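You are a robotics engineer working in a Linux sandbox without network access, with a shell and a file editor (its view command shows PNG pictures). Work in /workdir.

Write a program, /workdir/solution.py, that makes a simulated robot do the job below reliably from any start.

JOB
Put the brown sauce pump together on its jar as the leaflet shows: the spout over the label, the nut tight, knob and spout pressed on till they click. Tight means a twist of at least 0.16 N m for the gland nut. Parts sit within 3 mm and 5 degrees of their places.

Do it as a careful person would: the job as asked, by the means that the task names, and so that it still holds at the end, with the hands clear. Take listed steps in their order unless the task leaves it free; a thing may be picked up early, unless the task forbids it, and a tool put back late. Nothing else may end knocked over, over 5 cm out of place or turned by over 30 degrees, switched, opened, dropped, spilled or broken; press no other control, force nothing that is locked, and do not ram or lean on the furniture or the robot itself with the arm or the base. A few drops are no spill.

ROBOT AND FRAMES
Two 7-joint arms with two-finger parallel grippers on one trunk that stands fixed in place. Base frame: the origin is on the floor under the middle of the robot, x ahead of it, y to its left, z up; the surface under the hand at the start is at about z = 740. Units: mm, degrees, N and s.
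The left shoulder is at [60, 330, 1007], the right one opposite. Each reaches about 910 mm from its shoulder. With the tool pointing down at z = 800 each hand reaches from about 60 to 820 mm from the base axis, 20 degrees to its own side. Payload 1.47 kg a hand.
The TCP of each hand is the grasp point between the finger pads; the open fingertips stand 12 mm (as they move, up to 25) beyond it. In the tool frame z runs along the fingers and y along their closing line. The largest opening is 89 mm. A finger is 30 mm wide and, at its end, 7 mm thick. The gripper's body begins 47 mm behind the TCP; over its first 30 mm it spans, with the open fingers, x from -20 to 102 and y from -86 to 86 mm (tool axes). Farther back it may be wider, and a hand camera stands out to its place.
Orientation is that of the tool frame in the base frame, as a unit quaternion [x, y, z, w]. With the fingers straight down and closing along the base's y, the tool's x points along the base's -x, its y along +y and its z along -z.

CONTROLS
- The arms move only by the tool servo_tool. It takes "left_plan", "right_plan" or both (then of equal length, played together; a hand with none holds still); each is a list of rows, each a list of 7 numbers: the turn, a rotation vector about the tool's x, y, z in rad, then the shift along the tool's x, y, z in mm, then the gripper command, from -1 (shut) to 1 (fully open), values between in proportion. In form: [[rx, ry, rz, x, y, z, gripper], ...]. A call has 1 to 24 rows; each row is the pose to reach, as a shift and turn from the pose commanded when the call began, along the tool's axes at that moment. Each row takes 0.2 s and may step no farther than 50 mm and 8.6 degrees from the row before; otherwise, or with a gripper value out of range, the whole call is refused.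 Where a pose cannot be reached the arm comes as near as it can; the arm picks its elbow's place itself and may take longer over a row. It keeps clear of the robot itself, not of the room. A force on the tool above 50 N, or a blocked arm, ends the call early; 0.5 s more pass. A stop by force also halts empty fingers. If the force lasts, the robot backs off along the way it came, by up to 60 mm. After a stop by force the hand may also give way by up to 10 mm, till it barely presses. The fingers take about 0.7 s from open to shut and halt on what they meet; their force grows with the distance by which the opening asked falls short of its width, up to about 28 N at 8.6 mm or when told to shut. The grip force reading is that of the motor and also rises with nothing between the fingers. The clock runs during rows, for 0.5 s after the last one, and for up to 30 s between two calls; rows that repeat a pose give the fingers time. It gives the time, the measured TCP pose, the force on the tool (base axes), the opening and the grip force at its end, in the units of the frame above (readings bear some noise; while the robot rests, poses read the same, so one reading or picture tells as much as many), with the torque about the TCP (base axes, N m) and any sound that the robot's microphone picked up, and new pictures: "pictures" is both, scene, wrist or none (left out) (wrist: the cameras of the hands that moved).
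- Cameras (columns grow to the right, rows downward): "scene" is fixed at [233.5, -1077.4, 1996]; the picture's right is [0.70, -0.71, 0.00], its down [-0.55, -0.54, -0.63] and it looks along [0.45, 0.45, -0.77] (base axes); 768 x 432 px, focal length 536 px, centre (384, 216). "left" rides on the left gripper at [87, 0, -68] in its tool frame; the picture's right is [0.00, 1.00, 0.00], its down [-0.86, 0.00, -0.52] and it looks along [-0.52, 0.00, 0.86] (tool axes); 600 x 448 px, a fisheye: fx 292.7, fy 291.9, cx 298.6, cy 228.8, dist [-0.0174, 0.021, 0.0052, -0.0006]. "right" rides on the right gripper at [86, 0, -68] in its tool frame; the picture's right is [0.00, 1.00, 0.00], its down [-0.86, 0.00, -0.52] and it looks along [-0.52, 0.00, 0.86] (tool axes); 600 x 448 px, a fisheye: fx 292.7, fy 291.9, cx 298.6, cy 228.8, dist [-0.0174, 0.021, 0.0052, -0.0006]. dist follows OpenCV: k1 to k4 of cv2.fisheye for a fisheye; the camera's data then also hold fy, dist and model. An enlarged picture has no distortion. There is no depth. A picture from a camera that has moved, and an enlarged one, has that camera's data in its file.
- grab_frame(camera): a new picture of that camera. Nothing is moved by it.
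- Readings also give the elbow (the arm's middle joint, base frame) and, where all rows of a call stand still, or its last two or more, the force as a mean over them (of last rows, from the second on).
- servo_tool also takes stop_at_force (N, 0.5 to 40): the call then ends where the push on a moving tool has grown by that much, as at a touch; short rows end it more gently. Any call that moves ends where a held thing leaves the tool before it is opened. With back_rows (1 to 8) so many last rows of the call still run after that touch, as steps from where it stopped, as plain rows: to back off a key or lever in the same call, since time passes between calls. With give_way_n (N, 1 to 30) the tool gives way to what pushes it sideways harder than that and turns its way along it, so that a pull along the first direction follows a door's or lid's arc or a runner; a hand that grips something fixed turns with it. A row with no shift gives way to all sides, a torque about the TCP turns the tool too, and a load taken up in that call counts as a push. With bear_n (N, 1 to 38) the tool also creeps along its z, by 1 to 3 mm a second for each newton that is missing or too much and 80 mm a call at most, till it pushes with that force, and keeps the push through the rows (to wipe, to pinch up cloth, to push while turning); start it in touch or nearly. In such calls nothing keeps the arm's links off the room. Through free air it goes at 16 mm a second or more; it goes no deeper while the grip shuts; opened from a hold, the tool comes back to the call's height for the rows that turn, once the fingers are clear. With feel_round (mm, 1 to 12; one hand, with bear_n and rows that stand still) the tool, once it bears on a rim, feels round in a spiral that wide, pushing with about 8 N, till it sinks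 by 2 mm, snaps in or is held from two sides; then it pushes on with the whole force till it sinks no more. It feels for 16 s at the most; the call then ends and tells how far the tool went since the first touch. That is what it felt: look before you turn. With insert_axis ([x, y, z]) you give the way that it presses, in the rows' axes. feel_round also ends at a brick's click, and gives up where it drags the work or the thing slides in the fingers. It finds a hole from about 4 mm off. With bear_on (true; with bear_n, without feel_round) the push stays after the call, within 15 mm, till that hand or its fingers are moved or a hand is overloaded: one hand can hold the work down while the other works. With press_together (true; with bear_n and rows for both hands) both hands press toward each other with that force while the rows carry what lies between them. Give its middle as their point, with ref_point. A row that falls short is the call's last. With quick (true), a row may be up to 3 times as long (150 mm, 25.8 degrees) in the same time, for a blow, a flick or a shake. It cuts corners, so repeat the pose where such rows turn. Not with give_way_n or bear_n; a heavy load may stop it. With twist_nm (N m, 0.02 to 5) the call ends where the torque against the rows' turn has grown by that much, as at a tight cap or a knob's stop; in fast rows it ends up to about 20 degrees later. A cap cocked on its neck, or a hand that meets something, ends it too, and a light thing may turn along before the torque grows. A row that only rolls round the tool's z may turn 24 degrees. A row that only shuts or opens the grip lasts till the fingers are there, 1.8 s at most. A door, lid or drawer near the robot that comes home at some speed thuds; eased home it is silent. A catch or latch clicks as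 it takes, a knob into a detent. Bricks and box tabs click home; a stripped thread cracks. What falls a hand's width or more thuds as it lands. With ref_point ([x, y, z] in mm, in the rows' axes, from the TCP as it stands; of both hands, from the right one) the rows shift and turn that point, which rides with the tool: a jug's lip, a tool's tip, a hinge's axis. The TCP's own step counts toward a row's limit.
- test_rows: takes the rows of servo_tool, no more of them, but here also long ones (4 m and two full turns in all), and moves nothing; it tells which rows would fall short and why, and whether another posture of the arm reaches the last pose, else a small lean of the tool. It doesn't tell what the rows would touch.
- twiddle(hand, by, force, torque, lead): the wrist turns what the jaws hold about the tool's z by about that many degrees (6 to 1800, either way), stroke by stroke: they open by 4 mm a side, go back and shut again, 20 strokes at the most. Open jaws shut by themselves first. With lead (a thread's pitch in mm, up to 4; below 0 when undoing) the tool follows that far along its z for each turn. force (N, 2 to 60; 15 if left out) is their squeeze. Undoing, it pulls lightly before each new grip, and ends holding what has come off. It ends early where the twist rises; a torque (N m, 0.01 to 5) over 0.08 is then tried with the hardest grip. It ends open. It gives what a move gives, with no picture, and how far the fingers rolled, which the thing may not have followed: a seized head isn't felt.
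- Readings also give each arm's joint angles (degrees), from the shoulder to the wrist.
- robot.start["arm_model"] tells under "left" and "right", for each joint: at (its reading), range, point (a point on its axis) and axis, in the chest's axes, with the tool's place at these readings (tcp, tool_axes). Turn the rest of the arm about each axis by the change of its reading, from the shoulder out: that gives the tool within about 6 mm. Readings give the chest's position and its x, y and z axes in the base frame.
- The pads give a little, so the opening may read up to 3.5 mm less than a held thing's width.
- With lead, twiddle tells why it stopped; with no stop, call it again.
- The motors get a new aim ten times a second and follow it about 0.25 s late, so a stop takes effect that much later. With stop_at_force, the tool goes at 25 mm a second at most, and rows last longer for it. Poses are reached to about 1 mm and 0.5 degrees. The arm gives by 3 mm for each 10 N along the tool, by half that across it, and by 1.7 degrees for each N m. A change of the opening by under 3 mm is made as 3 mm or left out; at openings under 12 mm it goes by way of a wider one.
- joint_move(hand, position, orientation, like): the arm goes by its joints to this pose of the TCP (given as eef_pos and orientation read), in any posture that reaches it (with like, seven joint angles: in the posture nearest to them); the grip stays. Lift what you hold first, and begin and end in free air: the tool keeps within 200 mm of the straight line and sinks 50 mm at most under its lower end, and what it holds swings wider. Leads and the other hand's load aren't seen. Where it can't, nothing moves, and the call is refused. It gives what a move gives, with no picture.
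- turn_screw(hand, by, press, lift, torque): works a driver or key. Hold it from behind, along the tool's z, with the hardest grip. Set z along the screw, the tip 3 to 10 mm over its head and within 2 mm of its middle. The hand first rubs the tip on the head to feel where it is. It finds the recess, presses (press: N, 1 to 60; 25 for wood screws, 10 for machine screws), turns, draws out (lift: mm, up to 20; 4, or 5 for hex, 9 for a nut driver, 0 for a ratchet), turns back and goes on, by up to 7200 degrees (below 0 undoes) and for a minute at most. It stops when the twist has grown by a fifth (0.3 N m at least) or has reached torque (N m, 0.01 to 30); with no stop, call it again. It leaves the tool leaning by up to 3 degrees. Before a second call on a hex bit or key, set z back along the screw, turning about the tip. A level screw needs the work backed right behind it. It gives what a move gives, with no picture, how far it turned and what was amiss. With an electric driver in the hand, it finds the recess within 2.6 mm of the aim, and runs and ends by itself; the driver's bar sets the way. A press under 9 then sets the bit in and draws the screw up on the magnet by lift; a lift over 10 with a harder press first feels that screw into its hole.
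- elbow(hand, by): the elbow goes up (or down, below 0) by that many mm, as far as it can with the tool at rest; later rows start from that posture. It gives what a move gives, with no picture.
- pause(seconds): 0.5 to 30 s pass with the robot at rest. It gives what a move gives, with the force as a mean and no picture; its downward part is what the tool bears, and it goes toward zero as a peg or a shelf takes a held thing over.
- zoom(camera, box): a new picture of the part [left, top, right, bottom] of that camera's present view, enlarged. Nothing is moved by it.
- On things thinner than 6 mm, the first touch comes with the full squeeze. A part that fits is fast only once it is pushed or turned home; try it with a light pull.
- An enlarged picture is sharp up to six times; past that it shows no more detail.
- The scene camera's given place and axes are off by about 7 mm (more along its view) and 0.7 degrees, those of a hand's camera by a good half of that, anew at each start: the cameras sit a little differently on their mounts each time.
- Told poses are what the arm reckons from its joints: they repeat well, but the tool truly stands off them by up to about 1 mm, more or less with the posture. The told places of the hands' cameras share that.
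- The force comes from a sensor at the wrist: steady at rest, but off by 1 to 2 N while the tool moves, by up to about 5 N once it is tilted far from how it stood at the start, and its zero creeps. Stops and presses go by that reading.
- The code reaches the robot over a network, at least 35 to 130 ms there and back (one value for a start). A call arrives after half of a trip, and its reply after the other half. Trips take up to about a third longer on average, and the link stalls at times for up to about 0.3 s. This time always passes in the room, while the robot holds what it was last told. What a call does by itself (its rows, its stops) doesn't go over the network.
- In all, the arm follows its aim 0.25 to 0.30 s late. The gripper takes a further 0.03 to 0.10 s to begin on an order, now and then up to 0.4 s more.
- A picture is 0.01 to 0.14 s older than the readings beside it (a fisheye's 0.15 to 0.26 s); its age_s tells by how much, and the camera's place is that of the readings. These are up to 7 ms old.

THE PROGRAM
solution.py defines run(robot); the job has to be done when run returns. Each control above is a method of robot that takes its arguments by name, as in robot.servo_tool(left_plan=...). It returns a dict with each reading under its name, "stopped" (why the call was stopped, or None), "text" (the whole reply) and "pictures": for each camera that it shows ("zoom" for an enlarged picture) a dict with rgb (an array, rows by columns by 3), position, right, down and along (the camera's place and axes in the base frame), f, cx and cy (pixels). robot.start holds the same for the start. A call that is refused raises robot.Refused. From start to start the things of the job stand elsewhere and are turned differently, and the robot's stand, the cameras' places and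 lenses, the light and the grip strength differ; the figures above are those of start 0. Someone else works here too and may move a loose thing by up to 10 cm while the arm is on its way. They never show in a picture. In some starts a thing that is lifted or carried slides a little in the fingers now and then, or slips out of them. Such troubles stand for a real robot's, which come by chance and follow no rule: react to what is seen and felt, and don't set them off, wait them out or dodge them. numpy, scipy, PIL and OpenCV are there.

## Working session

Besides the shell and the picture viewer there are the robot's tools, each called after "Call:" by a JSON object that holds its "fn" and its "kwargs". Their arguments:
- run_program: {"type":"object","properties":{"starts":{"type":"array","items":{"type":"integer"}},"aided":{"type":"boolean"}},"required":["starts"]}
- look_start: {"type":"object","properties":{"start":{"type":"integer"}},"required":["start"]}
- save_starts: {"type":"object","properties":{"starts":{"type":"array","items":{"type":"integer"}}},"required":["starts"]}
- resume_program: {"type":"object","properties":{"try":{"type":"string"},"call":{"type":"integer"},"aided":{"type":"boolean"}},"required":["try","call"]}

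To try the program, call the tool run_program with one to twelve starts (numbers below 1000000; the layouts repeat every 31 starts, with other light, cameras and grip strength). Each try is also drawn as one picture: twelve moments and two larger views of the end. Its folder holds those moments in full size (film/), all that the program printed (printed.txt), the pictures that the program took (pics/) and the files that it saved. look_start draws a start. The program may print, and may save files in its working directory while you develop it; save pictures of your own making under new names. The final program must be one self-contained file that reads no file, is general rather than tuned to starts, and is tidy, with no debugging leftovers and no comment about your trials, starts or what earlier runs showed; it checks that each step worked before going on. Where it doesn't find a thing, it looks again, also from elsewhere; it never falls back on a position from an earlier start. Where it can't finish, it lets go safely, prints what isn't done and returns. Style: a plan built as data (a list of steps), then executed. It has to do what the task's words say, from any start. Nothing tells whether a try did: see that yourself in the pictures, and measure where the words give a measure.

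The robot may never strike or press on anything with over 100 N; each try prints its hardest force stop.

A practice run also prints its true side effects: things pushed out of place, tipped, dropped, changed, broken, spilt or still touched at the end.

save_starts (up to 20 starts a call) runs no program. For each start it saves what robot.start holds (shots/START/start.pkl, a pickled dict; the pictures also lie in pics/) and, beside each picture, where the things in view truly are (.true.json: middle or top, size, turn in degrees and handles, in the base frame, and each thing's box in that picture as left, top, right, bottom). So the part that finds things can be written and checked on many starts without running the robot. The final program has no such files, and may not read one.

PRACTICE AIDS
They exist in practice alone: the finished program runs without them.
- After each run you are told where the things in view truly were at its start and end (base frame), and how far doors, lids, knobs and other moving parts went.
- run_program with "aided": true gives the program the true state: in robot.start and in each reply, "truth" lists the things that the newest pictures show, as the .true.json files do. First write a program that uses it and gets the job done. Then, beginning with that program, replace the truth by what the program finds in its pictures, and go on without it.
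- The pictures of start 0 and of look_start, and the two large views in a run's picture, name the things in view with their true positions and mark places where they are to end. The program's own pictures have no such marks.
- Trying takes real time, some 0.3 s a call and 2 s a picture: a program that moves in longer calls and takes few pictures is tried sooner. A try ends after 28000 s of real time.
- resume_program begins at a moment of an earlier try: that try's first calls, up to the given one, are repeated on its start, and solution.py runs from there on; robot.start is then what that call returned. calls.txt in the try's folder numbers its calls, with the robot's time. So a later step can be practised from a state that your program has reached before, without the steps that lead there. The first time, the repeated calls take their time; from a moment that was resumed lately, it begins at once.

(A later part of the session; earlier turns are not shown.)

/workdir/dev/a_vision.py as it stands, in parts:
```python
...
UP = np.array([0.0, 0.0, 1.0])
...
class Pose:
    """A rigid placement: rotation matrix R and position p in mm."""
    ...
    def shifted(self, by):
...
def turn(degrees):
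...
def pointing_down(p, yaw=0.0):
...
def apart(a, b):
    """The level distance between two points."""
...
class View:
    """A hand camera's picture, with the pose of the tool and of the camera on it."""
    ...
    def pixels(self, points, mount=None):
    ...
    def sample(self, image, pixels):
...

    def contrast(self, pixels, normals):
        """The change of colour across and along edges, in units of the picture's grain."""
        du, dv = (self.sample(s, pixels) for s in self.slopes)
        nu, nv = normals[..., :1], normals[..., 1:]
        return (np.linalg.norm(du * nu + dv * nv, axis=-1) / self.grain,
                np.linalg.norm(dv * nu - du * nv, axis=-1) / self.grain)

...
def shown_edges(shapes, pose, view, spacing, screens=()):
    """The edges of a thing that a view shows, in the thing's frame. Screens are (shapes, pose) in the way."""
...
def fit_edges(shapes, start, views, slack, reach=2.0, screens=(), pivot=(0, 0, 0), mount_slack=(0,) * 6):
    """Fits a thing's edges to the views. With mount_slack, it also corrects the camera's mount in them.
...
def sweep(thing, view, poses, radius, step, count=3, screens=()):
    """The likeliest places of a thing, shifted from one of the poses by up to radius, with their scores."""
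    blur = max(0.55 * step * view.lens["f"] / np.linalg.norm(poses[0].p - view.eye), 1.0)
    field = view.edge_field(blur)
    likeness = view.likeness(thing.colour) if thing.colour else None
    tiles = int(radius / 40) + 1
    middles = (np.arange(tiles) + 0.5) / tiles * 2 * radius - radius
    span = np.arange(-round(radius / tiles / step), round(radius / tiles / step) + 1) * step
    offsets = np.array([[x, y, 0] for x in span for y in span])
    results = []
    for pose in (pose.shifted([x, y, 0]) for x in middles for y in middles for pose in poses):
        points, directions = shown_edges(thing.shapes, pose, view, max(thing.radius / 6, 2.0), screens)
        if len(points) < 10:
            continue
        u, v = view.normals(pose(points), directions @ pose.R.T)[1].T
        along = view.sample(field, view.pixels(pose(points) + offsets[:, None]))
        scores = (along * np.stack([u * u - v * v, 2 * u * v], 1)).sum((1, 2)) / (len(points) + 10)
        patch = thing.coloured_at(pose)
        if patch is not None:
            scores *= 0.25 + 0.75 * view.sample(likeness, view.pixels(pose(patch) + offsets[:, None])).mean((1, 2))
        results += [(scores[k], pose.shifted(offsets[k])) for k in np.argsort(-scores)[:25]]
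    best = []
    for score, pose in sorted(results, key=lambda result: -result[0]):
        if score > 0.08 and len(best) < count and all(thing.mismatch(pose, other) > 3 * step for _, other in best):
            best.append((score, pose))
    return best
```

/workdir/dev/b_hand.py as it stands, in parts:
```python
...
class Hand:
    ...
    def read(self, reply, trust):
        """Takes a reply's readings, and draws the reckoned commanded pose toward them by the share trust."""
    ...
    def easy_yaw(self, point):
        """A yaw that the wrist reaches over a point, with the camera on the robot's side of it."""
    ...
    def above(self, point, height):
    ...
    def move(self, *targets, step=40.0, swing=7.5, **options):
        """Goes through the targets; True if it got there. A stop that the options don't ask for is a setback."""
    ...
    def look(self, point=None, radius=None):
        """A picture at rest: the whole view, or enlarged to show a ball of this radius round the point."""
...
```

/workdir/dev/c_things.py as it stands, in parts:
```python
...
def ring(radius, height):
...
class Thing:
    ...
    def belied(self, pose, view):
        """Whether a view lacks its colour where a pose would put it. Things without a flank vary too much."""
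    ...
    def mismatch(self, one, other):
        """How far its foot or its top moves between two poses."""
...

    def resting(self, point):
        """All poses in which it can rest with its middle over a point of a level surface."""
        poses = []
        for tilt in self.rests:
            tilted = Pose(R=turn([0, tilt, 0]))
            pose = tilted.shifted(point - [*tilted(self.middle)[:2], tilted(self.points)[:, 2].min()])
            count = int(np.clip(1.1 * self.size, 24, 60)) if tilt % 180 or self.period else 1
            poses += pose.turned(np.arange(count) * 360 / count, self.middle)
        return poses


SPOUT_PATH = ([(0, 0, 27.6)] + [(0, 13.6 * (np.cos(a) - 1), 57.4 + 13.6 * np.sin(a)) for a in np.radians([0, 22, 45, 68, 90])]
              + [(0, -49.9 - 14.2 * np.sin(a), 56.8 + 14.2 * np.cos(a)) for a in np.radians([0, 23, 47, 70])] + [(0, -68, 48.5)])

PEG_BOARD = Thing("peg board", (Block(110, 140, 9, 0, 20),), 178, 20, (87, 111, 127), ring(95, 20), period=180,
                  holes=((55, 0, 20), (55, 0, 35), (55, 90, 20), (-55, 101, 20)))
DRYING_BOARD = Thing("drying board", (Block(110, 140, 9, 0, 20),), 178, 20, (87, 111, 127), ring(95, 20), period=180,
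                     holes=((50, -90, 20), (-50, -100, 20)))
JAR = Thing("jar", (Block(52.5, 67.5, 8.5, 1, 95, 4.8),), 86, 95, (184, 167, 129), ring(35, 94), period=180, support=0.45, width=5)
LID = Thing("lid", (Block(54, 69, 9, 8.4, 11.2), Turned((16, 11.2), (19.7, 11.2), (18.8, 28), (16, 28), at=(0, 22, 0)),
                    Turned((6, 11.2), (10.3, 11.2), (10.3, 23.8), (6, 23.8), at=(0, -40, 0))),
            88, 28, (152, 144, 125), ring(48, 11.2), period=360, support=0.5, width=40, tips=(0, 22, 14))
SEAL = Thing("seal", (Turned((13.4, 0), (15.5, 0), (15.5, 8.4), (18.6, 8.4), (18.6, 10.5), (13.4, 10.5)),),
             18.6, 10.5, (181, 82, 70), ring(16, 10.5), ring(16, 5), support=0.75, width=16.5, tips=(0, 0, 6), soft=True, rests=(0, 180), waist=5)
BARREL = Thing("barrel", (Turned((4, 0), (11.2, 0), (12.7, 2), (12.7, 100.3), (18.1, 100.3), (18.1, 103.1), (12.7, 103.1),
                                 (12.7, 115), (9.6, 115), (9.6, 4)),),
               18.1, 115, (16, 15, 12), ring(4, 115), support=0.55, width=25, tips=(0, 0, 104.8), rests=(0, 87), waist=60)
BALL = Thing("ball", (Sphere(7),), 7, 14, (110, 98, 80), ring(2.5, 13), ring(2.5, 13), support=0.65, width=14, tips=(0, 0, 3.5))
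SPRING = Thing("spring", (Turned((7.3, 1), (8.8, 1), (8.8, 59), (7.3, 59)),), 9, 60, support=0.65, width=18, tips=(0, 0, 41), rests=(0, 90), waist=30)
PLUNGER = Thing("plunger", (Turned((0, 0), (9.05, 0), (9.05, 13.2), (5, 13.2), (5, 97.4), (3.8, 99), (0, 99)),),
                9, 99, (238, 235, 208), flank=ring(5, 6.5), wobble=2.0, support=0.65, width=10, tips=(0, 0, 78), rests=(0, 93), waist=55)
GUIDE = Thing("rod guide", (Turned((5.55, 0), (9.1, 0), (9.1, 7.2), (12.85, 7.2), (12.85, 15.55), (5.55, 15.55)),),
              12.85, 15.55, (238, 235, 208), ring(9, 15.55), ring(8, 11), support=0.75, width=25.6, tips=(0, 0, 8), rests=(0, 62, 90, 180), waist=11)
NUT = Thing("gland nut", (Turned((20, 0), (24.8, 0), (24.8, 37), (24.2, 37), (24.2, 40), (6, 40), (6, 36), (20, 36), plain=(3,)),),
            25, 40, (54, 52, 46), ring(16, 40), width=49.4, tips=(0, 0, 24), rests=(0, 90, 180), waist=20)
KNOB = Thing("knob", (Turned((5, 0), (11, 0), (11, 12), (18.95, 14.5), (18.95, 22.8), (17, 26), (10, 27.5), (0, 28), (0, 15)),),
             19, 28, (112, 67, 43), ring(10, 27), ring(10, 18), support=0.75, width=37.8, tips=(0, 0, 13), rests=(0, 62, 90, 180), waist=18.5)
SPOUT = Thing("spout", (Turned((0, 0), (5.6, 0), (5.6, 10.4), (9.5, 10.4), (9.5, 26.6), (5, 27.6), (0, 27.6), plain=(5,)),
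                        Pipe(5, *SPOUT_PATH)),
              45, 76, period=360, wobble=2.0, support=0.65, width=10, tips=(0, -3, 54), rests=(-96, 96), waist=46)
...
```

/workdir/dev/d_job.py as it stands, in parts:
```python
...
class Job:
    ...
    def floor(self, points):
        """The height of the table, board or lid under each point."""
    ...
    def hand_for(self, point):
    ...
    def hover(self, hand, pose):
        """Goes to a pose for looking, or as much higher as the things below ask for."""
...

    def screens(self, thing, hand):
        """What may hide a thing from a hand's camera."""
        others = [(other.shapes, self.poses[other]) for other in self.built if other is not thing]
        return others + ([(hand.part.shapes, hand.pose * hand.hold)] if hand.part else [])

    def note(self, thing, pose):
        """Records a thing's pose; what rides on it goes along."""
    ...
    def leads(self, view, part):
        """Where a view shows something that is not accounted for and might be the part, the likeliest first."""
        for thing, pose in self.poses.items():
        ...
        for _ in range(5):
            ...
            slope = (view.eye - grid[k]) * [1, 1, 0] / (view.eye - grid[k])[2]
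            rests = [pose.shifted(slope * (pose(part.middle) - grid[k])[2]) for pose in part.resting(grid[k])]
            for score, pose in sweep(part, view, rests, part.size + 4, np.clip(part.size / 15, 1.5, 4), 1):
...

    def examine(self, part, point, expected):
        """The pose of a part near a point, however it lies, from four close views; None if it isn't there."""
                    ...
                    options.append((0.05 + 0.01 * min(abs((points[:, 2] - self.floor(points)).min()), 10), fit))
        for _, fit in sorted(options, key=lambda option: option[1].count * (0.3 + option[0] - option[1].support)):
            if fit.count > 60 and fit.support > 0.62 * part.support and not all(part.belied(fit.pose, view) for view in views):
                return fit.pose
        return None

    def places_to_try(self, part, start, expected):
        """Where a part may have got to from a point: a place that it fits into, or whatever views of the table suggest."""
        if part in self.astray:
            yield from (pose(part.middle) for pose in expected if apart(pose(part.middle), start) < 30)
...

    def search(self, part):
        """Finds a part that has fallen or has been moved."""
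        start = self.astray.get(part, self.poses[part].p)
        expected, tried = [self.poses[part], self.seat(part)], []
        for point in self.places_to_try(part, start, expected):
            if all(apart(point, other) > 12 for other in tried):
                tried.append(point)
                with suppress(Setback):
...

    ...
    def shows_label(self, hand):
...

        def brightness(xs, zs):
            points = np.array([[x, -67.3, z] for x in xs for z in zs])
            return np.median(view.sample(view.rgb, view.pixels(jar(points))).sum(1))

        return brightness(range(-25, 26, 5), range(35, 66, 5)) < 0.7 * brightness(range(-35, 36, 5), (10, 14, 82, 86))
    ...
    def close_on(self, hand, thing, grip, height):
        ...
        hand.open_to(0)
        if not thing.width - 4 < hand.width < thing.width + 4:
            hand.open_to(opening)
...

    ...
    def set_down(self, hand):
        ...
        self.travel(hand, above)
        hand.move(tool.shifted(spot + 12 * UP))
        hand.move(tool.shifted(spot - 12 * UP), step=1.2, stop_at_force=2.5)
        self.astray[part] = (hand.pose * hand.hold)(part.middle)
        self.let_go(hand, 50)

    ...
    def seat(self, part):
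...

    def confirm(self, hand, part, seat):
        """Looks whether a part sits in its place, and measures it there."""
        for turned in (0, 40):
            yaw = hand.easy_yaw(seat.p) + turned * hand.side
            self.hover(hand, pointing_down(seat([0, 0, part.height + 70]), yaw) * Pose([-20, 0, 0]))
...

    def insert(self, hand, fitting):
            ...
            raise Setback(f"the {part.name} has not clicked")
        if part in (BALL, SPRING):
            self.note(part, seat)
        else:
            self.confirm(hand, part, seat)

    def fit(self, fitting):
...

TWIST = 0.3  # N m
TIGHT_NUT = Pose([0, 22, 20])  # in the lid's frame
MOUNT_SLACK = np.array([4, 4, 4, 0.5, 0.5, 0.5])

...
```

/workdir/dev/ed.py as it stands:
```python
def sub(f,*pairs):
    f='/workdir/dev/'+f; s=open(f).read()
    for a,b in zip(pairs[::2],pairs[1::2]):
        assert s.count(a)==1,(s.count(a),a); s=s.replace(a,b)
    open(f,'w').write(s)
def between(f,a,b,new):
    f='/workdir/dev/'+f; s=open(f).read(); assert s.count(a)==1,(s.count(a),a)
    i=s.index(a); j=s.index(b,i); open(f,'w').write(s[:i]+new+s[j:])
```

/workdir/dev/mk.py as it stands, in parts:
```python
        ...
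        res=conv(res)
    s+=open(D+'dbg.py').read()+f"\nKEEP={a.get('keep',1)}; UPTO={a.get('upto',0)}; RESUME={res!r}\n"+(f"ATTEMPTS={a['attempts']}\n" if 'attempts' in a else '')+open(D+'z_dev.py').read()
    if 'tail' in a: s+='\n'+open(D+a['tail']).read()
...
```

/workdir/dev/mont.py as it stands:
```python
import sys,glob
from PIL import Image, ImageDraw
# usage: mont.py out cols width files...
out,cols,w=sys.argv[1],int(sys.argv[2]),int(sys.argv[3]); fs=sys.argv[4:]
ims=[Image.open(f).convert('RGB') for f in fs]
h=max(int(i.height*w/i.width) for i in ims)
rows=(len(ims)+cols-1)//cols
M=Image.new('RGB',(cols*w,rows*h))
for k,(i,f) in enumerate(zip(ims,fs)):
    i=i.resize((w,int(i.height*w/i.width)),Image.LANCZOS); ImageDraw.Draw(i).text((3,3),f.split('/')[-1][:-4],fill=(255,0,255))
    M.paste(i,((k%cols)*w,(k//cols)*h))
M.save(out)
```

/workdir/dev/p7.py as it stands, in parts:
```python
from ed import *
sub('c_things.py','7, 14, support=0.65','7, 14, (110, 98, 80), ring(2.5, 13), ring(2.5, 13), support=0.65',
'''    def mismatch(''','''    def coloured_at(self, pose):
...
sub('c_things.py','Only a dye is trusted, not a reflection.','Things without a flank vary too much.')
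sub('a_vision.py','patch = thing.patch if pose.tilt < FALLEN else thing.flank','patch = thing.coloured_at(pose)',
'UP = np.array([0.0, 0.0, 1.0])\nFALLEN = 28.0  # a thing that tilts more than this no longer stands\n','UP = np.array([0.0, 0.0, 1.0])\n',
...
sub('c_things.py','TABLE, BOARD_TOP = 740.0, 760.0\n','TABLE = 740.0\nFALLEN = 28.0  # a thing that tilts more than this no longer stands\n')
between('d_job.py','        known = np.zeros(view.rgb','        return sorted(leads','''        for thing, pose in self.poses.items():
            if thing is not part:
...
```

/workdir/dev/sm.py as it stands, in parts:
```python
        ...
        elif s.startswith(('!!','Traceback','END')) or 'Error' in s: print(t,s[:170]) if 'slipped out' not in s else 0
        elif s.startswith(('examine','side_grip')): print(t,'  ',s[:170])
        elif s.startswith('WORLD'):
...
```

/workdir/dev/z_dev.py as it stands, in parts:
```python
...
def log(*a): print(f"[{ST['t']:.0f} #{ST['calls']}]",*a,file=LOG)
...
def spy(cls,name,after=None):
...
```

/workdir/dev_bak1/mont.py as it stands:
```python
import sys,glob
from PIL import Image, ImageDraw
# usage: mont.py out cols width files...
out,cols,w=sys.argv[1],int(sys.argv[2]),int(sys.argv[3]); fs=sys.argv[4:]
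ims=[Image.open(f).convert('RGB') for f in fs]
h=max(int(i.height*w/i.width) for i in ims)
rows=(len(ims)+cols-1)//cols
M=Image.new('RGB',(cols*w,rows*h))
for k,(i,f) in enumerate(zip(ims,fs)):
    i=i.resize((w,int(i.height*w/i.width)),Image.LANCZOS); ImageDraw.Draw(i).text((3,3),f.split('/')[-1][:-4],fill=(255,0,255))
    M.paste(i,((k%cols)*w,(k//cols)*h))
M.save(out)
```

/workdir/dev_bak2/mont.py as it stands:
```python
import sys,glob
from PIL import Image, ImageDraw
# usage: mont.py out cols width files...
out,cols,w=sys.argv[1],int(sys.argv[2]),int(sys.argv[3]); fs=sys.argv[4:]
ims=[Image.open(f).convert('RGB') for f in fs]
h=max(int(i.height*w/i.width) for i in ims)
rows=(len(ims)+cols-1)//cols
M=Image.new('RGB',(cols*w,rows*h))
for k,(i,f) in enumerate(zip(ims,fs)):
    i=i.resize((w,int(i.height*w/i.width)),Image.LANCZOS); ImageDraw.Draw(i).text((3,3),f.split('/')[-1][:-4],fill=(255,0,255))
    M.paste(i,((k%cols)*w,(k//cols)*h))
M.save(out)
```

View /tmp/m.jpg

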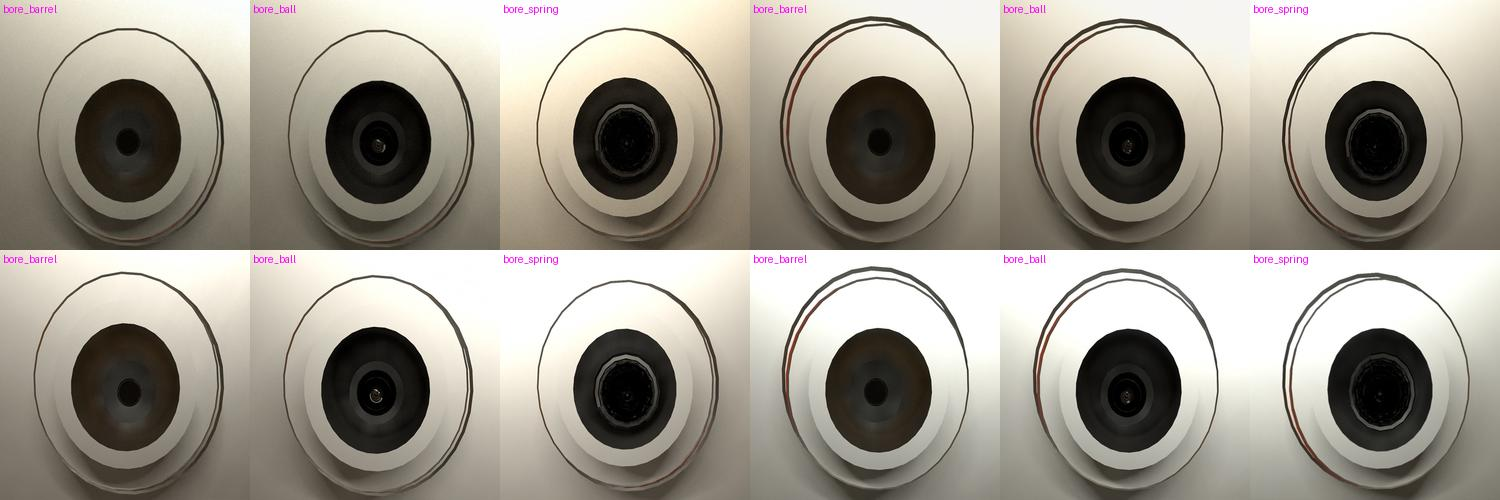

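```bash
cd /workdir; grep -n "#78[0-4]\]" runs/034_start9/log.txt | cut -c1-220; grep -n "#4[01][0-9]\]\|#42[0-9]\]" runs/034_start1/log.txt | cut -c1-220 | head -20; python3 dev/mont.py /tmp/m.jpg 2 700 runs/034_start6/v054_barrel_examine.jpg runs/034_start6/v028_barrel_leads.jpg runs/034_start9/v090_spout_examine.jpg runs/034_start8/v045_nut_examine.jpg runs/034_start3/v021_barrel_examine.jpg runs/034_start1/v051_guide_examine.jpg; cat dev/lib.py dev/q6.py
```

```text
350:[1354 #783]    open_to 0 -> w 18.4 sq 27.4 p [486.4 -94.9 769.5] F [-0.3  0.4 -0.3]
351:[1355 #784]    open_to 28 -> w 28.0 sq 0.1 p [487.3 -95.8 769.8] F [-0.3  0.6 -0.1]
352:[1355 #784] !! SETBACK the fingers missed the spout
183:[592 #400]    examine v47 rod guide at [498. -86. 768.] -> OK [481.  -98.5 771. ] tilt 88 sup 0.80 n 592 TRUE [481.0, -98.0, 772.0] tilt 90 3s
184:[592 #400]    side_grip left yaw 45 hold [-0.  -0.  19.2] lean -14 -> 74
185:[613 #409]    open_to 0 -> w 23.4 sq 27.3 p [ 475.4 -103.9  789.1] F [ 0.1 -0.3 -0.5]
186:[613 #409]    close_on left rod guide w 23.4 yaw 45 lean 14 reach 116 err [ 0.   0.1 -0.6] F [ 0.1 -0.3 -0.5] J [ 52.  38.  -2.  94. -17.  51. -74.]
187:[638 #416]      . touch [339.7, 230.1, 770.3] F [-1.7, 1.7, 0.9] 
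188:[638 #416]    let_go foot [339.7 212.3 754.1] F [-1.7  1.7  0.9]
189:[639 #417]    open_to 42 -> w 42.0 sq 0.0 p [339.7 230.2 770.2] F [-1.9  1.8  0.3]
190:[650 #423]    sweep drying board 120 0.6s [('0.67', [575.0, 399.0, 740.0], -114)] TRUE [576.0, 399.0] z[740.0, 768.0] yaw -114.0 tilt 0
191:[650 #423]    v48 see_board drying sup 1.00 n 324 p [574.9 398.9 740. ] yaw -114.1 d [0.2 0.  0. ] [ 0.   0.  -0.1] TRUE [576.0, 399.0] z[740.0, 768.0] yaw -114.0 tilt 0
192:[657 #427]    sweep peg board 120 0.7s [('0.62', [597.0, -69.0, 740.0], -81)] TRUE [597.0, -70.0] z[740.0, 782.0] yaw -81.0 tilt 0
193:[657 #427]    v49 see_board peg sup 1.00 n 324 p [596.8 -69.8 740. ] yaw -80.8 d [ 0.1 -0.3  0. ] [ 0.  0. -0.] TRUE [597.0, -70.0] z[740.0, 782.0] yaw -81.0 tilt 0
import pickle,glob,time,sys
for f in ('a_vision','c_things','dbg'): exec(open(f'/workdir/dev/{f}.py').read())
np.set_printoptions(suppress=True,precision=2,linewidth=170)
def kept(f,m):
    lens,tool,w=pickle.load(open(f,'rb'))[:3]; return View(lens,Pose(**tool),m,w)
def tp(T,n):
    t=T[n]; return upright([*t['centre'][:2],t['foot_top_z'][0]],t['yaw'])
ALL=[JAR,LID,SEAL,BARREL,BALL,SPRING,PLUNGER,GUIDE,NUT,KNOB,SPOUT,PEG_BOARD,DRYING_BOARD]
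TH=dict(zip('jar lid seal barrel ball spring plunger guide nut knob spout peg drying'.split(),ALL))
def loadv(f):
    vs,n,start,screens,T=pickle.load(open(f,'rb'))
    return [View(l,Pose(**t),Pose(**m),w) for l,t,m,w in vs],n,Pose(**start),[(TH[k].shapes,Pose(**p)) for k,p in screens],T
from q2 import *
ims=[]
def col(v,pose): 
    px=v.pixels(pose(np.vstack([ring(1.5,13.5),ring(3,13)]))); return np.median(v.sample(cv2.blur(v.rgb,(5,5)),px),0).astype(int),v.sample(v.likeness((160,148,120)),px).mean().round(2)
for f in sorted(glob.glob('/workdir/runs/02[68]_*/*ball_*.pkl'))[::3]:
    V,n,start,screens,T=loadv(f)
    if 'held' in f: fit=fit_edges(BALL.shapes,start,V,[1,.3,.03,0,0,0],1.6)
    else: fit=max((fit_edges(BALL.shapes,p,V,[2,2,0,0,0,0],1.6) for _,p in sweep(BALL,V[0],[start],20,1,2)),key=lambda f:f.support)
    print(f[-32:],'%.2f'%fit.support,fit.pose.p if 'held' in f else fit.pose.p[:2]-T['ball']['centre'][:2],col(V[0],fit.pose)); ims.append(overlay(V[0],[(BALL.shapes,fit.pose)],150,crop=True))
for s in (6,8,10,13,18):
    T,P=pickle.load(open(f'/workdir/runs/030_start{s}/T.pkl','rb')); V=[lv(f'/workdir/runs/030_start{s}/c_ball_{k}.pkl') for k in range(3)]; c=np.array(T['ball']['centre'])
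    F=[fit_edges(BALL.shapes,p,V,[3,3,0,0,0,0],2.5) for _,p in sweep(BALL,V[0],[Pose(c-7*UP)],20,1.5,3)]
    print(s,[('%.2f'%f.support,(f.pose.p-c)[:2]) for f in F],col(V[0],F[0].pose)); ims.append(overlay(V[0],[(BALL.shapes,F[0].pose)],150,crop=True))
for f in sorted(glob.glob('/workdir/runs/032_start4/x*ball.pkl'))[:3]:
    vs,n,p,poses,built,T=pickle.load(open(f,'rb')); V=[View(l,Pose(**t),Pose(**m),w) for l,t,m,w in vs]
    for z in (760,767):
        F=[fit_edges(BALL.shapes,q,V,[3,3,0,0,0,0],2.5) for _,q in sweep(BALL,V[0],[Pose([*p['p'][:2],z])],20,1.5,3)]
        print('cup',z,['%.2f'%f.support for f in F],col(V[0],F[0].pose))
tile('/tmp/a.jpg',ims,11)
```

View /tmp/m.jpg

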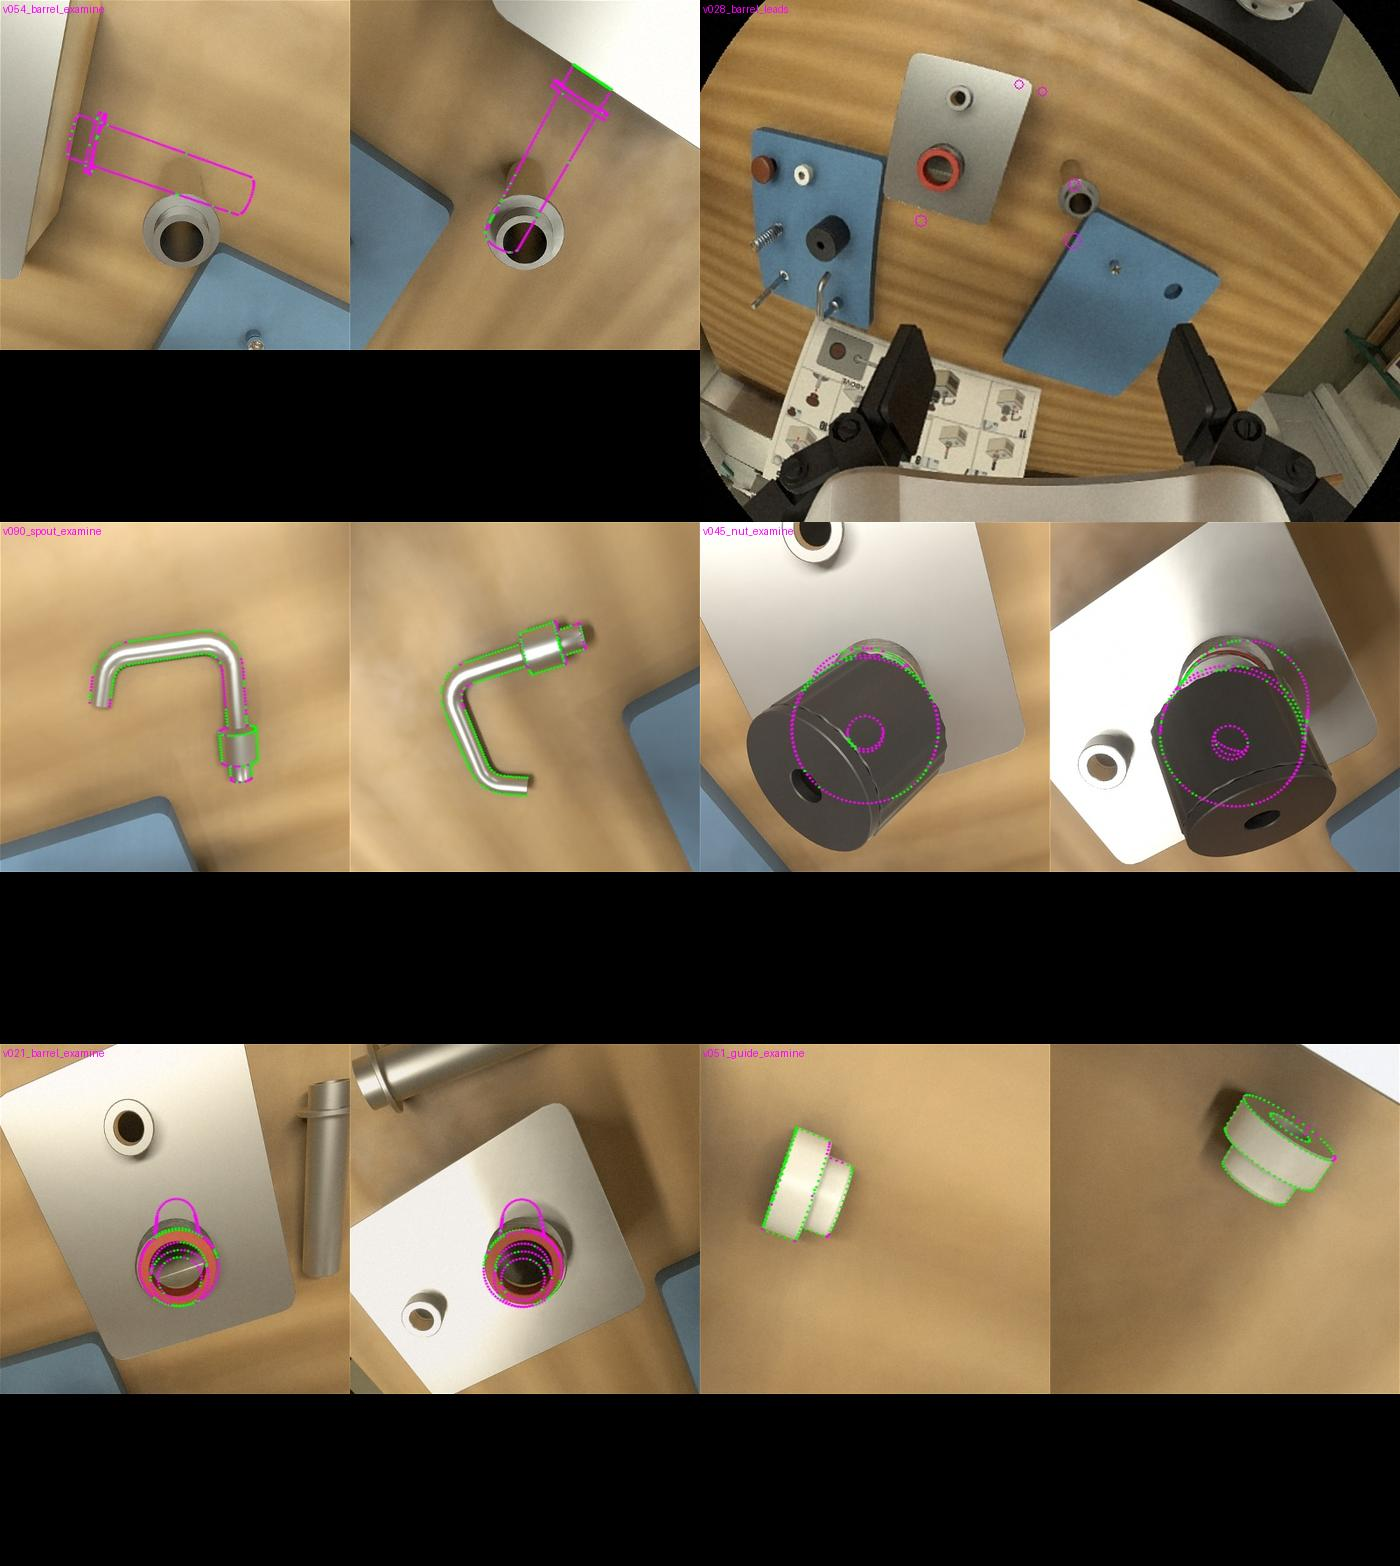

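```bash
cd /workdir/dev; python3 - <<'E'
from ed import *
between('d_job.py','    def examine(self','    def places_to_try','''    def identify(self, part, point, views, expected):
        """The best fit of a part near a point, however it lies, to close views."""
        levels = np.unique(self.floor(point + np.vstack([ring(0.7 * part.size, 0), [0, 0, 0]])))
        screens, spin, options = self.screens(part), 0 if part is BALL else 6, []

        def refine(pose, views, rise, lean, reach=2.5):
            return fit_edges(part.shapes, pose, views, [3, 3, rise, lean, lean, spin], reach, screens, part.middle)

        for order in (views, views[::-1]):
            starts = [pose for pose in expected if apart(pose(part.middle), point) < 25 and order is views]
            for level, tilt in product(levels, part.rests):
                rests = part.resting(np.r_[point[:2], level], tilt)
                found = sweep(part, order[0], rests, 20, max(part.size / 45, 1.5), 3 if rests[1:] else 2, screens)
                starts += [pose for _, pose in found]
            for pose in starts:
                options.append((0.0, refine(pose, views, 0, 0)))
                if part is not BALL:
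                    fit = refine(refine(refine(pose, order[:1], 1, 6).pose, order[:2], 6, 6, 3.0).pose, views, 6, 6)
                    points = fit.pose(part.points)
                    options.append((0.05 + 0.01 * min(abs((points[:, 2] - self.floor(points)).min()), 10), fit))
        return [fit for _, fit in sorted(options, key=lambda option: option[1].count * (0.3 + option[0] - option[1].support))]

    def examine(self, part, point, expected):
        """The pose of a part near a point, from four close views; None if it isn't there."""
        hand = self.hand_for(point)
        hand.opening = hand.FULL_OPENING
        views = []
        for turned in (0, 20, 80, 100):
            tool = pointing_down(point + UP * (95 + 0.6 * part.height), hand.easy_yaw(point) + turned * hand.side)
            self.hover(hand, tool * Pose([-20, 0, 0]))
            views.append(hand.look(point, part.size + 25))
        return self.identify(part, point, views, expected)

''')
sub('d_job.py','''    def screens(self, thing, hand):''','''    def screens(self, thing, hand=None):''','''if hand.part else [])''','''if hand and hand.part else [])''',
'''for pose in part.resting(grid[k])]''','''
                     for tilt in part.rests for pose in part.resting(grid[k], tilt)]''',
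'''[2]) 
''','''[2])
''',
'''thing.width - 4 < hand.width < thing.width + 4''','''thing.width - 4 < hand.width < thing.width + 10''')
between('c_things.py','    def resting(self','\n\nSPOUT_PATH','''    def resting(self, point, tilt):
        """The poses in which it rests at a tilt, with its middle over a point of a level surface."""
        tilted = Pose(R=turn([0, tilt, 0]))
        pose = tilted.shifted(point - [*tilted(self.middle)[:2], tilted(self.points)[:, 2].min()])
        count = int(np.clip(1.1 * self.size, 24, 60)) if tilt % 180 or self.period else 1
        return pose.turned(np.arange(count) * 360 / count, self.middle)
''')
sub('a_vision.py','''        points, directions = shown_edges(thing.shapes, pose, view, max(thing.radius / 6, 2.0), screens)
        if len(points) < 10:''','''        points, directions = shown_edges(thing.shapes, pose, view, max(thing.radius / 6, 2.0), screens)
        if len(points) < 10:''')
E
cat > q7.py <<'E'
import sys,pickle,glob,time
for f in ('a_vision','b_hand','c_things','d_job','dbg'): exec(open(f'/workdir/dev/{f}.py').read())
np.set_printoptions(suppress=True,precision=0,linewidth=170)
ALL=[JAR,LID,SEAL,BARREL,BALL,SPRING,PLUNGER,GUIDE,NUT,KNOB,SPOUT,PEG_BOARD,DRYING_BOARD]
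TH=dict(zip('jar lid seal barrel ball spring plunger guide nut knob spout peg drying'.split(),ALL)); BY={t.name:t for t in ALL}
def load(f):
    vs,n,p,poses,built,T=pickle.load(open(f,'rb')); V=[View(l,Pose(**t),Pose(**m),w) for l,t,m,w in vs]
    j=Job.__new__(Job); j.poses={BY[k]:Pose(**v) for k,v in poses.items()}; j.built=[BY[k] for k in built]; j.setbacks=0
    j.depth=j.poses[DRYING_BOARD].p[0]+np.array([-430.,175]); return j,TH[n],np.array(p['p']),V,T.get(n)
def one(f):
    cv2.setNumThreads(1)
    j,part,p,V,t=load(f); t0=time.process_time(); F=j.identify(part,p,V,[j.poses[part],j.seat(part)]); o=[]
    for fit in F[:6]:
        full=sum(len(shown_edges(part.shapes,fit.pose,v,1.5)[0]) for v in V)
        err=np.linalg.norm(fit.pose(part.middle)-t['centre']) if t else 999
        o.append((fit.support,fit.count,fit.count/max(full,1),err,fit.pose.tilt,all(part.belied(fit.pose,v) for v in V)))
    return f,part.name,o,(np.linalg.norm((p-t['centre'])[:2]),t['tilt']) if t else (999,0),time.process_time()-t0
if __name__=='__main__':
    from multiprocessing import Pool
    fs=sorted(f for r in sys.argv[1:] for f in glob.glob(f'/workdir/runs/{r}*/x*.pkl'))
    with Pool() as P: R=P.map(one,fs,1)
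    pickle.dump(R,open('/tmp/q7.pkl','wb'))
    for name in sorted({r[1] for r in R}):
        print('==',name,'thr',BY[name].support)
        print(' near:',' '.join(f"{r[2][0][0]:.2f}/{r[2][0][2]:.1f}/e{r[2][0][3]:.0f}/t{r[2][0][4]:.0f}:{r[3][1]}" if r[2] else 'none' for r in R if r[1]==name and r[3][0]<25))
        bad=sorted([(round(o[0],2),round(o[2],2),o[1]) for r in R if r[1]==name and r[3][0]>=25 for o in [max([o for o in r[2] if o[3]>12 and not o[5]],default=None)] if o],reverse=True)[:9]
        print(' false:',bad,'time %.0f'%np.mean([r[4] for r in R if r[1]==name]))
E
nproc; OMP_NUM_THREADS=1 timeout 570 python3 q7.py 032 033 034 2>&1 | tail -40
```

```text
2
== ball thr 0.65
 near: 
 false: [(np.float64(0.73), 0.08, 15), (np.float64(0.62), 0.08, 16), (np.float64(0.6), 0.07, 13), (np.float64(0.53), 0.09, 17), (np.float64(0.53), 0.05, 10), (np.float64(0.37), 1.0, 192), (np.float64(0.34), 1.0, 192), (np.float64(0.34), 1.0, 192), (np.float64(0.33), 1.0, 192)] time 0
== barrel thr 0.55
 near: 0.74/1.0/e1/t0:0 0.78/1.0/e1/t0:0 0.77/1.0/e1/t0:0 0.76/1.0/e3/t0:0 0.79/1.0/e2/t0:0 0.77/1.0/e1/t0:0
 false: [(np.float64(1.0), 0.01, 15), (np.float64(0.71), 0.1, 117), (np.float64(0.49), 0.68, 861), (np.float64(0.34), 0.41, 524), (np.float64(0.3), 1.0, 1299), (np.float64(0.29), 1.0, 1295), (np.float64(0.26), 1.0, 991), (np.float64(0.24), 1.0, 1337), (np.float64(0.21), 0.07, 91)] time 6
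== gland nut thr 0.6
 near: 0.84/1.0/e1/t0:0 0.33/0.8/e37/t11:39 0.25/0.9/e42/t0:39 0.33/0.9/e39/t5:38 0.86/1.0/e0/t0:0
 false: [(np.float64(0.97), 0.13, 130), (np.float64(0.89), 0.22, 211), (np.float64(0.42), 0.64, 682), (np.float64(0.39), 0.65, 698), (np.float64(0.36), 0.68, 733), (np.float64(0.35), 1.0, 1208), (np.float64(0.33), 0.89, 956), (np.float64(0.31), 0.84, 897), (np.float64(0.3), 1.0, 851)] time 9
== knob thr 0.75
 near: 0.97/1.0/e0/t0:0
 false: [] time 9
== lid thr 0.5
 near: 0.71/1.0/e1/t0:0 0.74/1.0/e1/t0:0 0.68/1.0/e1/t0:0 0.70/1.0/e1/t0:0 0.75/1.0/e1/t0:0 0.61/1.0/e1/t0:0
 false: [(np.float64(0.06), 1.0, 1962), (np.float64(0.05), 1.0, 1955)] time 4
== plunger thr 0.65
 near: 0.89/1.0/e1/t0:0 0.69/1.0/e1/t96:97 0.58/1.0/e3/t96:93 0.81/1.0/e1/t0:0
 false: [(np.float64(0.32), 1.0, 831)] time 5
== rod guide thr 0.75
 near: 0.80/1.0/e1/t88:90 0.90/1.0/e1/t89:90 0.75/1.0/e1/t89:90 0.98/1.0/e0/t0:0
 false: [] time 8
== seal thr 0.75
 near: 0.95/1.0/e1/t0:0 0.94/1.0/e1/t0:0 0.98/1.0/e1/t0:0 0.98/1.0/e1/t0:0 0.74/1.0/e1/t0:0
 false: [] time 3
== spout thr 0.65
 near: 0.68/0.9/e1/t96:96 0.78/1.0/e1/t96:96 0.75/1.0/e1/t96:96 0.73/1.0/e2/t96:96
 false: [] time 16
== spring thr 0.65
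 near: 0.81/1.0/e1/t0:0 0.42/1.0/e2/t90:90 0.82/1.0/e1/t0:180
 false: [] time 4
```

```bash
cd /workdir; cat runs/02[6-9]_*/log.txt runs/03*/log.txt | grep " confirm " | awk '{a[$5]=a[$5]" "$7} END{for(k in a){n=split(a[k],v," "); asort(v); print k,n,v[1],v[2],v[3],v[int(n/2)],v[n]}}' 2>/dev/null || true
python3 - <<'E'
import glob,re,collections,numpy as np
S=collections.defaultdict(list)
for f in glob.glob('/workdir/runs/0[23]*/log.txt'):
    if int(f.split('/')[-2][:3])<26: continue
    for l in open(f):
        m=re.search(r' confirm (\w+) sup (\S+)',l)
        if m: S[m[1]].append(float(m[2]))
for k,v in S.items(): v=sorted(v); print(k,len(v),v[:4],np.median(v))
E
cd dev; cat > q8.py <<'E'
exec(open('lib.py').read())
for f in sorted(glob.glob('/workdir/runs/034*/bore_*.pkl'),key=lambda f:f.split('bore')[1]):
    (l,t,m,w),b=pickle.load(open(f,'rb')); v=View(l,Pose(**t),Pose(**m),w); b=Pose(**b)
    fit=fit_edges(BARREL.shapes,b,[v],[1,1,0,0,0,0],1.6); 
    br=lambda r,z,p=fit.pose: np.median(v.sample(v.rgb.astype(np.float32),v.pixels(p(ring(r,z)))).mean(1))
    print(f[-28:],'%.2f'%fit.support,fit.pose.p-b.p,'floor',np.array([br(r,4) for r in (2,3,4,5,6,7,8,8.5,9,10,11,12)]).round(),'top',np.array([br(r,66) for r in (7,7.5,8,8.5,9)]).round(),'wall',np.array([br(9.6,z) for z in (80,95,105)]).round(),br(11,115))
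E
python3 q8.py
```

```text
barrel 31 0.79 0.80 0.81 0.85 0.92
guide 26 0.93 0.94 0.96 0.98 1.00
nut 29 0.66 0.71 0.73 0.88 0.93
lid 41 0.75 0.75 0.76 0.80 0.83
spout 18 0.69 0.71 0.72 0.81 0.86
plunger 26 0.20 0.85 0.85 0.89 0.92
knob 23 0.94 0.97 0.97 0.98 1.00
seal 34 0.53 0.92 0.95 0.99 1.00
lid 41 [0.75, 0.75, 0.76, 0.77] 0.8
seal 34 [0.53, 0.92, 0.95, 0.96] 0.99
barrel 31 [0.79, 0.8, 0.81, 0.82] 0.86
plunger 26 [0.2, 0.85, 0.85, 0.86] 0.89
guide 26 [0.93, 0.94, 0.96, 0.96] 0.98
nut 29 [0.66, 0.71, 0.73, 0.76] 0.88
knob 23 [0.94, 0.97, 0.97, 0.97] 0.98
spout 18 [0.69, 0.71, 0.72, 0.72] 0.81
uns/034_start9/bore_ball.pkl 0.85 [0.26 0.43 0.  ] floor [17.  0.  0.  2.  0.  3. 35. 35. 36. 22. 26. 26.] top [29. 24. 26. 27. 26.] wall [21. 18. 18.] 217.66293
uns/034_start8/bore_ball.pkl 0.79 [ 0.57 -0.27  0.  ] floor [13.  1.  1.  3.  0.  7. 41. 41. 41. 35. 23. 23.] top [37. 23. 22. 22. 22.] wall [20. 12. 14.] 180.85287
uns/034_start7/bore_ball.pkl 0.84 [0.33 0.58 0.  ] floor [ 9.  0.  1.  1.  0.  2. 30. 31. 31. 18. 18. 18.] top [24. 17. 18. 19. 18.] wall [14. 10. 11.] 161.19792
uns/034_start1/bore_ball.pkl 0.78 [0.53 0.35 0.  ] floor [16.  1.  1.  1.  1.  6. 29. 28. 29. 24. 15. 14.] top [25. 14. 15. 14. 12.] wall [ 9.  6. 10.] 145.44514
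s/034_start9/bore_barrel.pkl 0.86 [0.08 0.35 0.  ] floor [ 8.  8. 21. 41. 41. 40. 38. 38. 37. 36. 38. 37.] top [36. 38. 39. 37. 36.] wall [36. 32. 32.] 205.9074
s/034_start8/bore_barrel.pkl 0.87 [ 0.1  -0.17  0.  ] floor [10. 10. 13. 47. 44. 43. 41. 42. 41. 40. 40. 38.] top [39. 40. 40. 39. 37.] wall [34. 30. 30.] 157.3623
s/034_start7/bore_barrel.pkl 0.83 [0.  0.7 0. ] floor [ 6.  5.  8. 34. 32. 33. 34. 32. 32. 26. 29. 28.] top [27. 29. 29. 29. 28.] wall [26. 22. 23.] 156.96191
s/034_start1/bore_barrel.pkl 0.82 [0.33 0.31 0.  ] floor [ 6.  5. 15. 37. 37. 34. 34. 31. 33. 32. 30. 30.] top [31. 32. 30. 32. 29.] wall [25. 23. 24.] 141.12451
s/034_start9/bore_spring.pkl 0.77 [0.14 0.44 0.  ] floor [ 1.  0.  0.  1.  0.  1.  3. 10.  5. 10. 42. 38.] top [ 5. 15. 35. 50. 28.] wall [29. 31. 29.] 203.97981
s/034_start8/bore_spring.pkl 0.88 [-0.12 -0.11  0.  ] floor [ 2.  0.  0.  0.  0.  0.  1.  1.  0. 35. 53. 27.] top [13. 29. 83. 55. 13.] wall [25. 35. 39.] 194.89584
s/034_start7/bore_spring.pkl 0.85 [0.04 0.01 0.  ] floor [ 1.  0.  0.  0.  0.  0.  2.  0.  6. 15. 47. 14.] top [ 6. 28. 38. 15. 12.] wall [19. 22. 24.] 167.93277
s/034_start1/bore_spring.pkl 0.87 [-0.02 -0.1   0.  ] floor [ 4.  1.  0.  1.  0.  1.  3.  3.  5. 31. 46.  9.] top [24. 16. 48. 17. 13.] wall [22. 28. 28.] 175.77995
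```

```bash
cd /workdir/dev; python3 - <<'E'
from ed import *
sub('d_job.py','''        return [fit for _, fit in sorted(options, key=lambda option: option[1].count * (0.3 + option[0] - option[1].support))]
''','''        for _, fit in sorted(options, key=lambda option: option[1].count * (0.3 + option[0] - option[1].support)):
            seated = part.mismatch(fit.pose, self.seat(part)) < 8  # its host's edges look much like its own there
            needed = part.support * (1.05 if seated else 0.55 if part is SPRING else 0.78)
            unhidden = sum(len(shown_edges(part.shapes, fit.pose, view, 1.5)[0]) for view in views)
            if fit.support > needed and (seated or fit.count > 0.45 * unhidden) and not all(part.belied(fit.pose, view) for view in views):
                return fit.pose
        return None
''','''"""The best fit of a part near a point, however it lies, to close views."""''','''"""The pose of a part near a point, however it lies, from close views; None if it isn't there."""''',
'''        """The pose of a part near a point, from four close views; None if it isn't there."""
''','''        """Looks for a part near a point from four sides."""
''',
'''        expected, tried = [self.poses[part], self.seat(part)], []
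''','''        expected, tried = [self.poses[part], self.seat(part)], []
        if part in SUNK and self.lies_in_barrel(self.hand_for(self.seat(part).p), part):
            return self.seat(part)
''',
'''        hand.move(tool.shifted(spot + 12 * UP))
        hand.move(tool.shifted(spot - 12 * UP), step=1.2, stop_at_force=2.5)
''','''        if hand.move(tool.shifted(spot + 4 * UP), step=3, stop_at_force=8):
            hand.move(tool.shifted(spot - 8 * UP), step=1.2, stop_at_force=3)
''',
'''    def confirm(self, hand, part, seat):
        """Looks whether a part sits in its place, and measures it there."""
        for turned in (0, 40):
''','''    def lies_in_barrel(self, hand, part):
        """Looks straight down the barrel, where the ball and then the spring each darken a wider ring of the floor."""
        barrel = self.poses[BARREL]
        tool = hand.above(barrel.p, barrel.p[2] + BARREL.height + 40)
        self.hover(hand, tool.shifted((barrel.p - tool(hand.mount.p)) * [1, 1, 0]))
        view = hand.look(barrel(BARREL.middle), 10)
        fit = fit_edges(BARREL.shapes, barrel, [view], [1, 1, 0, 0, 0, 0], 2.2, self.screens(BARREL))
        shades = [view.brightness(fit.pose(ring(radius, 4))) for radius in (part.radius - 1.5, 8.3, 11, 14)]
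        return fit.support > BARREL.support and shades[0] < 0.6 * max(shades)

    def confirm(self, hand, part, seat):
        """Looks whether a part sits in its place, and measures it there."""
        if part in SUNK and self.lies_in_barrel(hand, part):
            return self.note(part, seat)
        for turned in () if part in SUNK else (0, 40):
''',
'''        if part in (BALL, SPRING):
            self.note(part, seat)
        else:
            self.confirm(hand, part, seat)
''','''        self.confirm(hand, part, seat)
''',
'''TWIST = 0.3  # N m
''','''TWIST = 0.3  # N m
SUNK = (BALL, SPRING)  # the parts that drop to the bottom of the barrel
''',
'''        def brightness(xs, zs):
            points = np.array([[x, -67.3, z] for x in xs for z in zs])
            return np.median(view.sample(view.rgb, view.pixels(jar(points))).sum(1))
''','''        def brightness(xs, zs):
            return view.brightness(jar([[x, -67.3, z] for x in xs for z in zs]))
''')
sub('a_vision.py','''    def contrast(self, pixels, normals):''','''    def brightness(self, points):
        return np.median(self.sample(self.rgb, self.pixels(points)).sum(1))

    def contrast(self, pixels, normals):''')
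open('z_dev.py','a').write('''
_br=View.brightness
def _brightness(s,p):
    r=_br(s,p); ST.setdefault('B',[]).append(int(r)); return r
View.brightness=_brightness
spy(Job,'lies_in_barrel',lambda s,r,h,part:f"{part.name} {r} {ST['B'][-4:]}")
''')
sub('sm.py',"('examine','side_grip')","('examine','side_grip','lies_in_barrel')")
E
cd ..; python3 dev/mk.py attempts=5 keep=0
```

```text
(no output)
```

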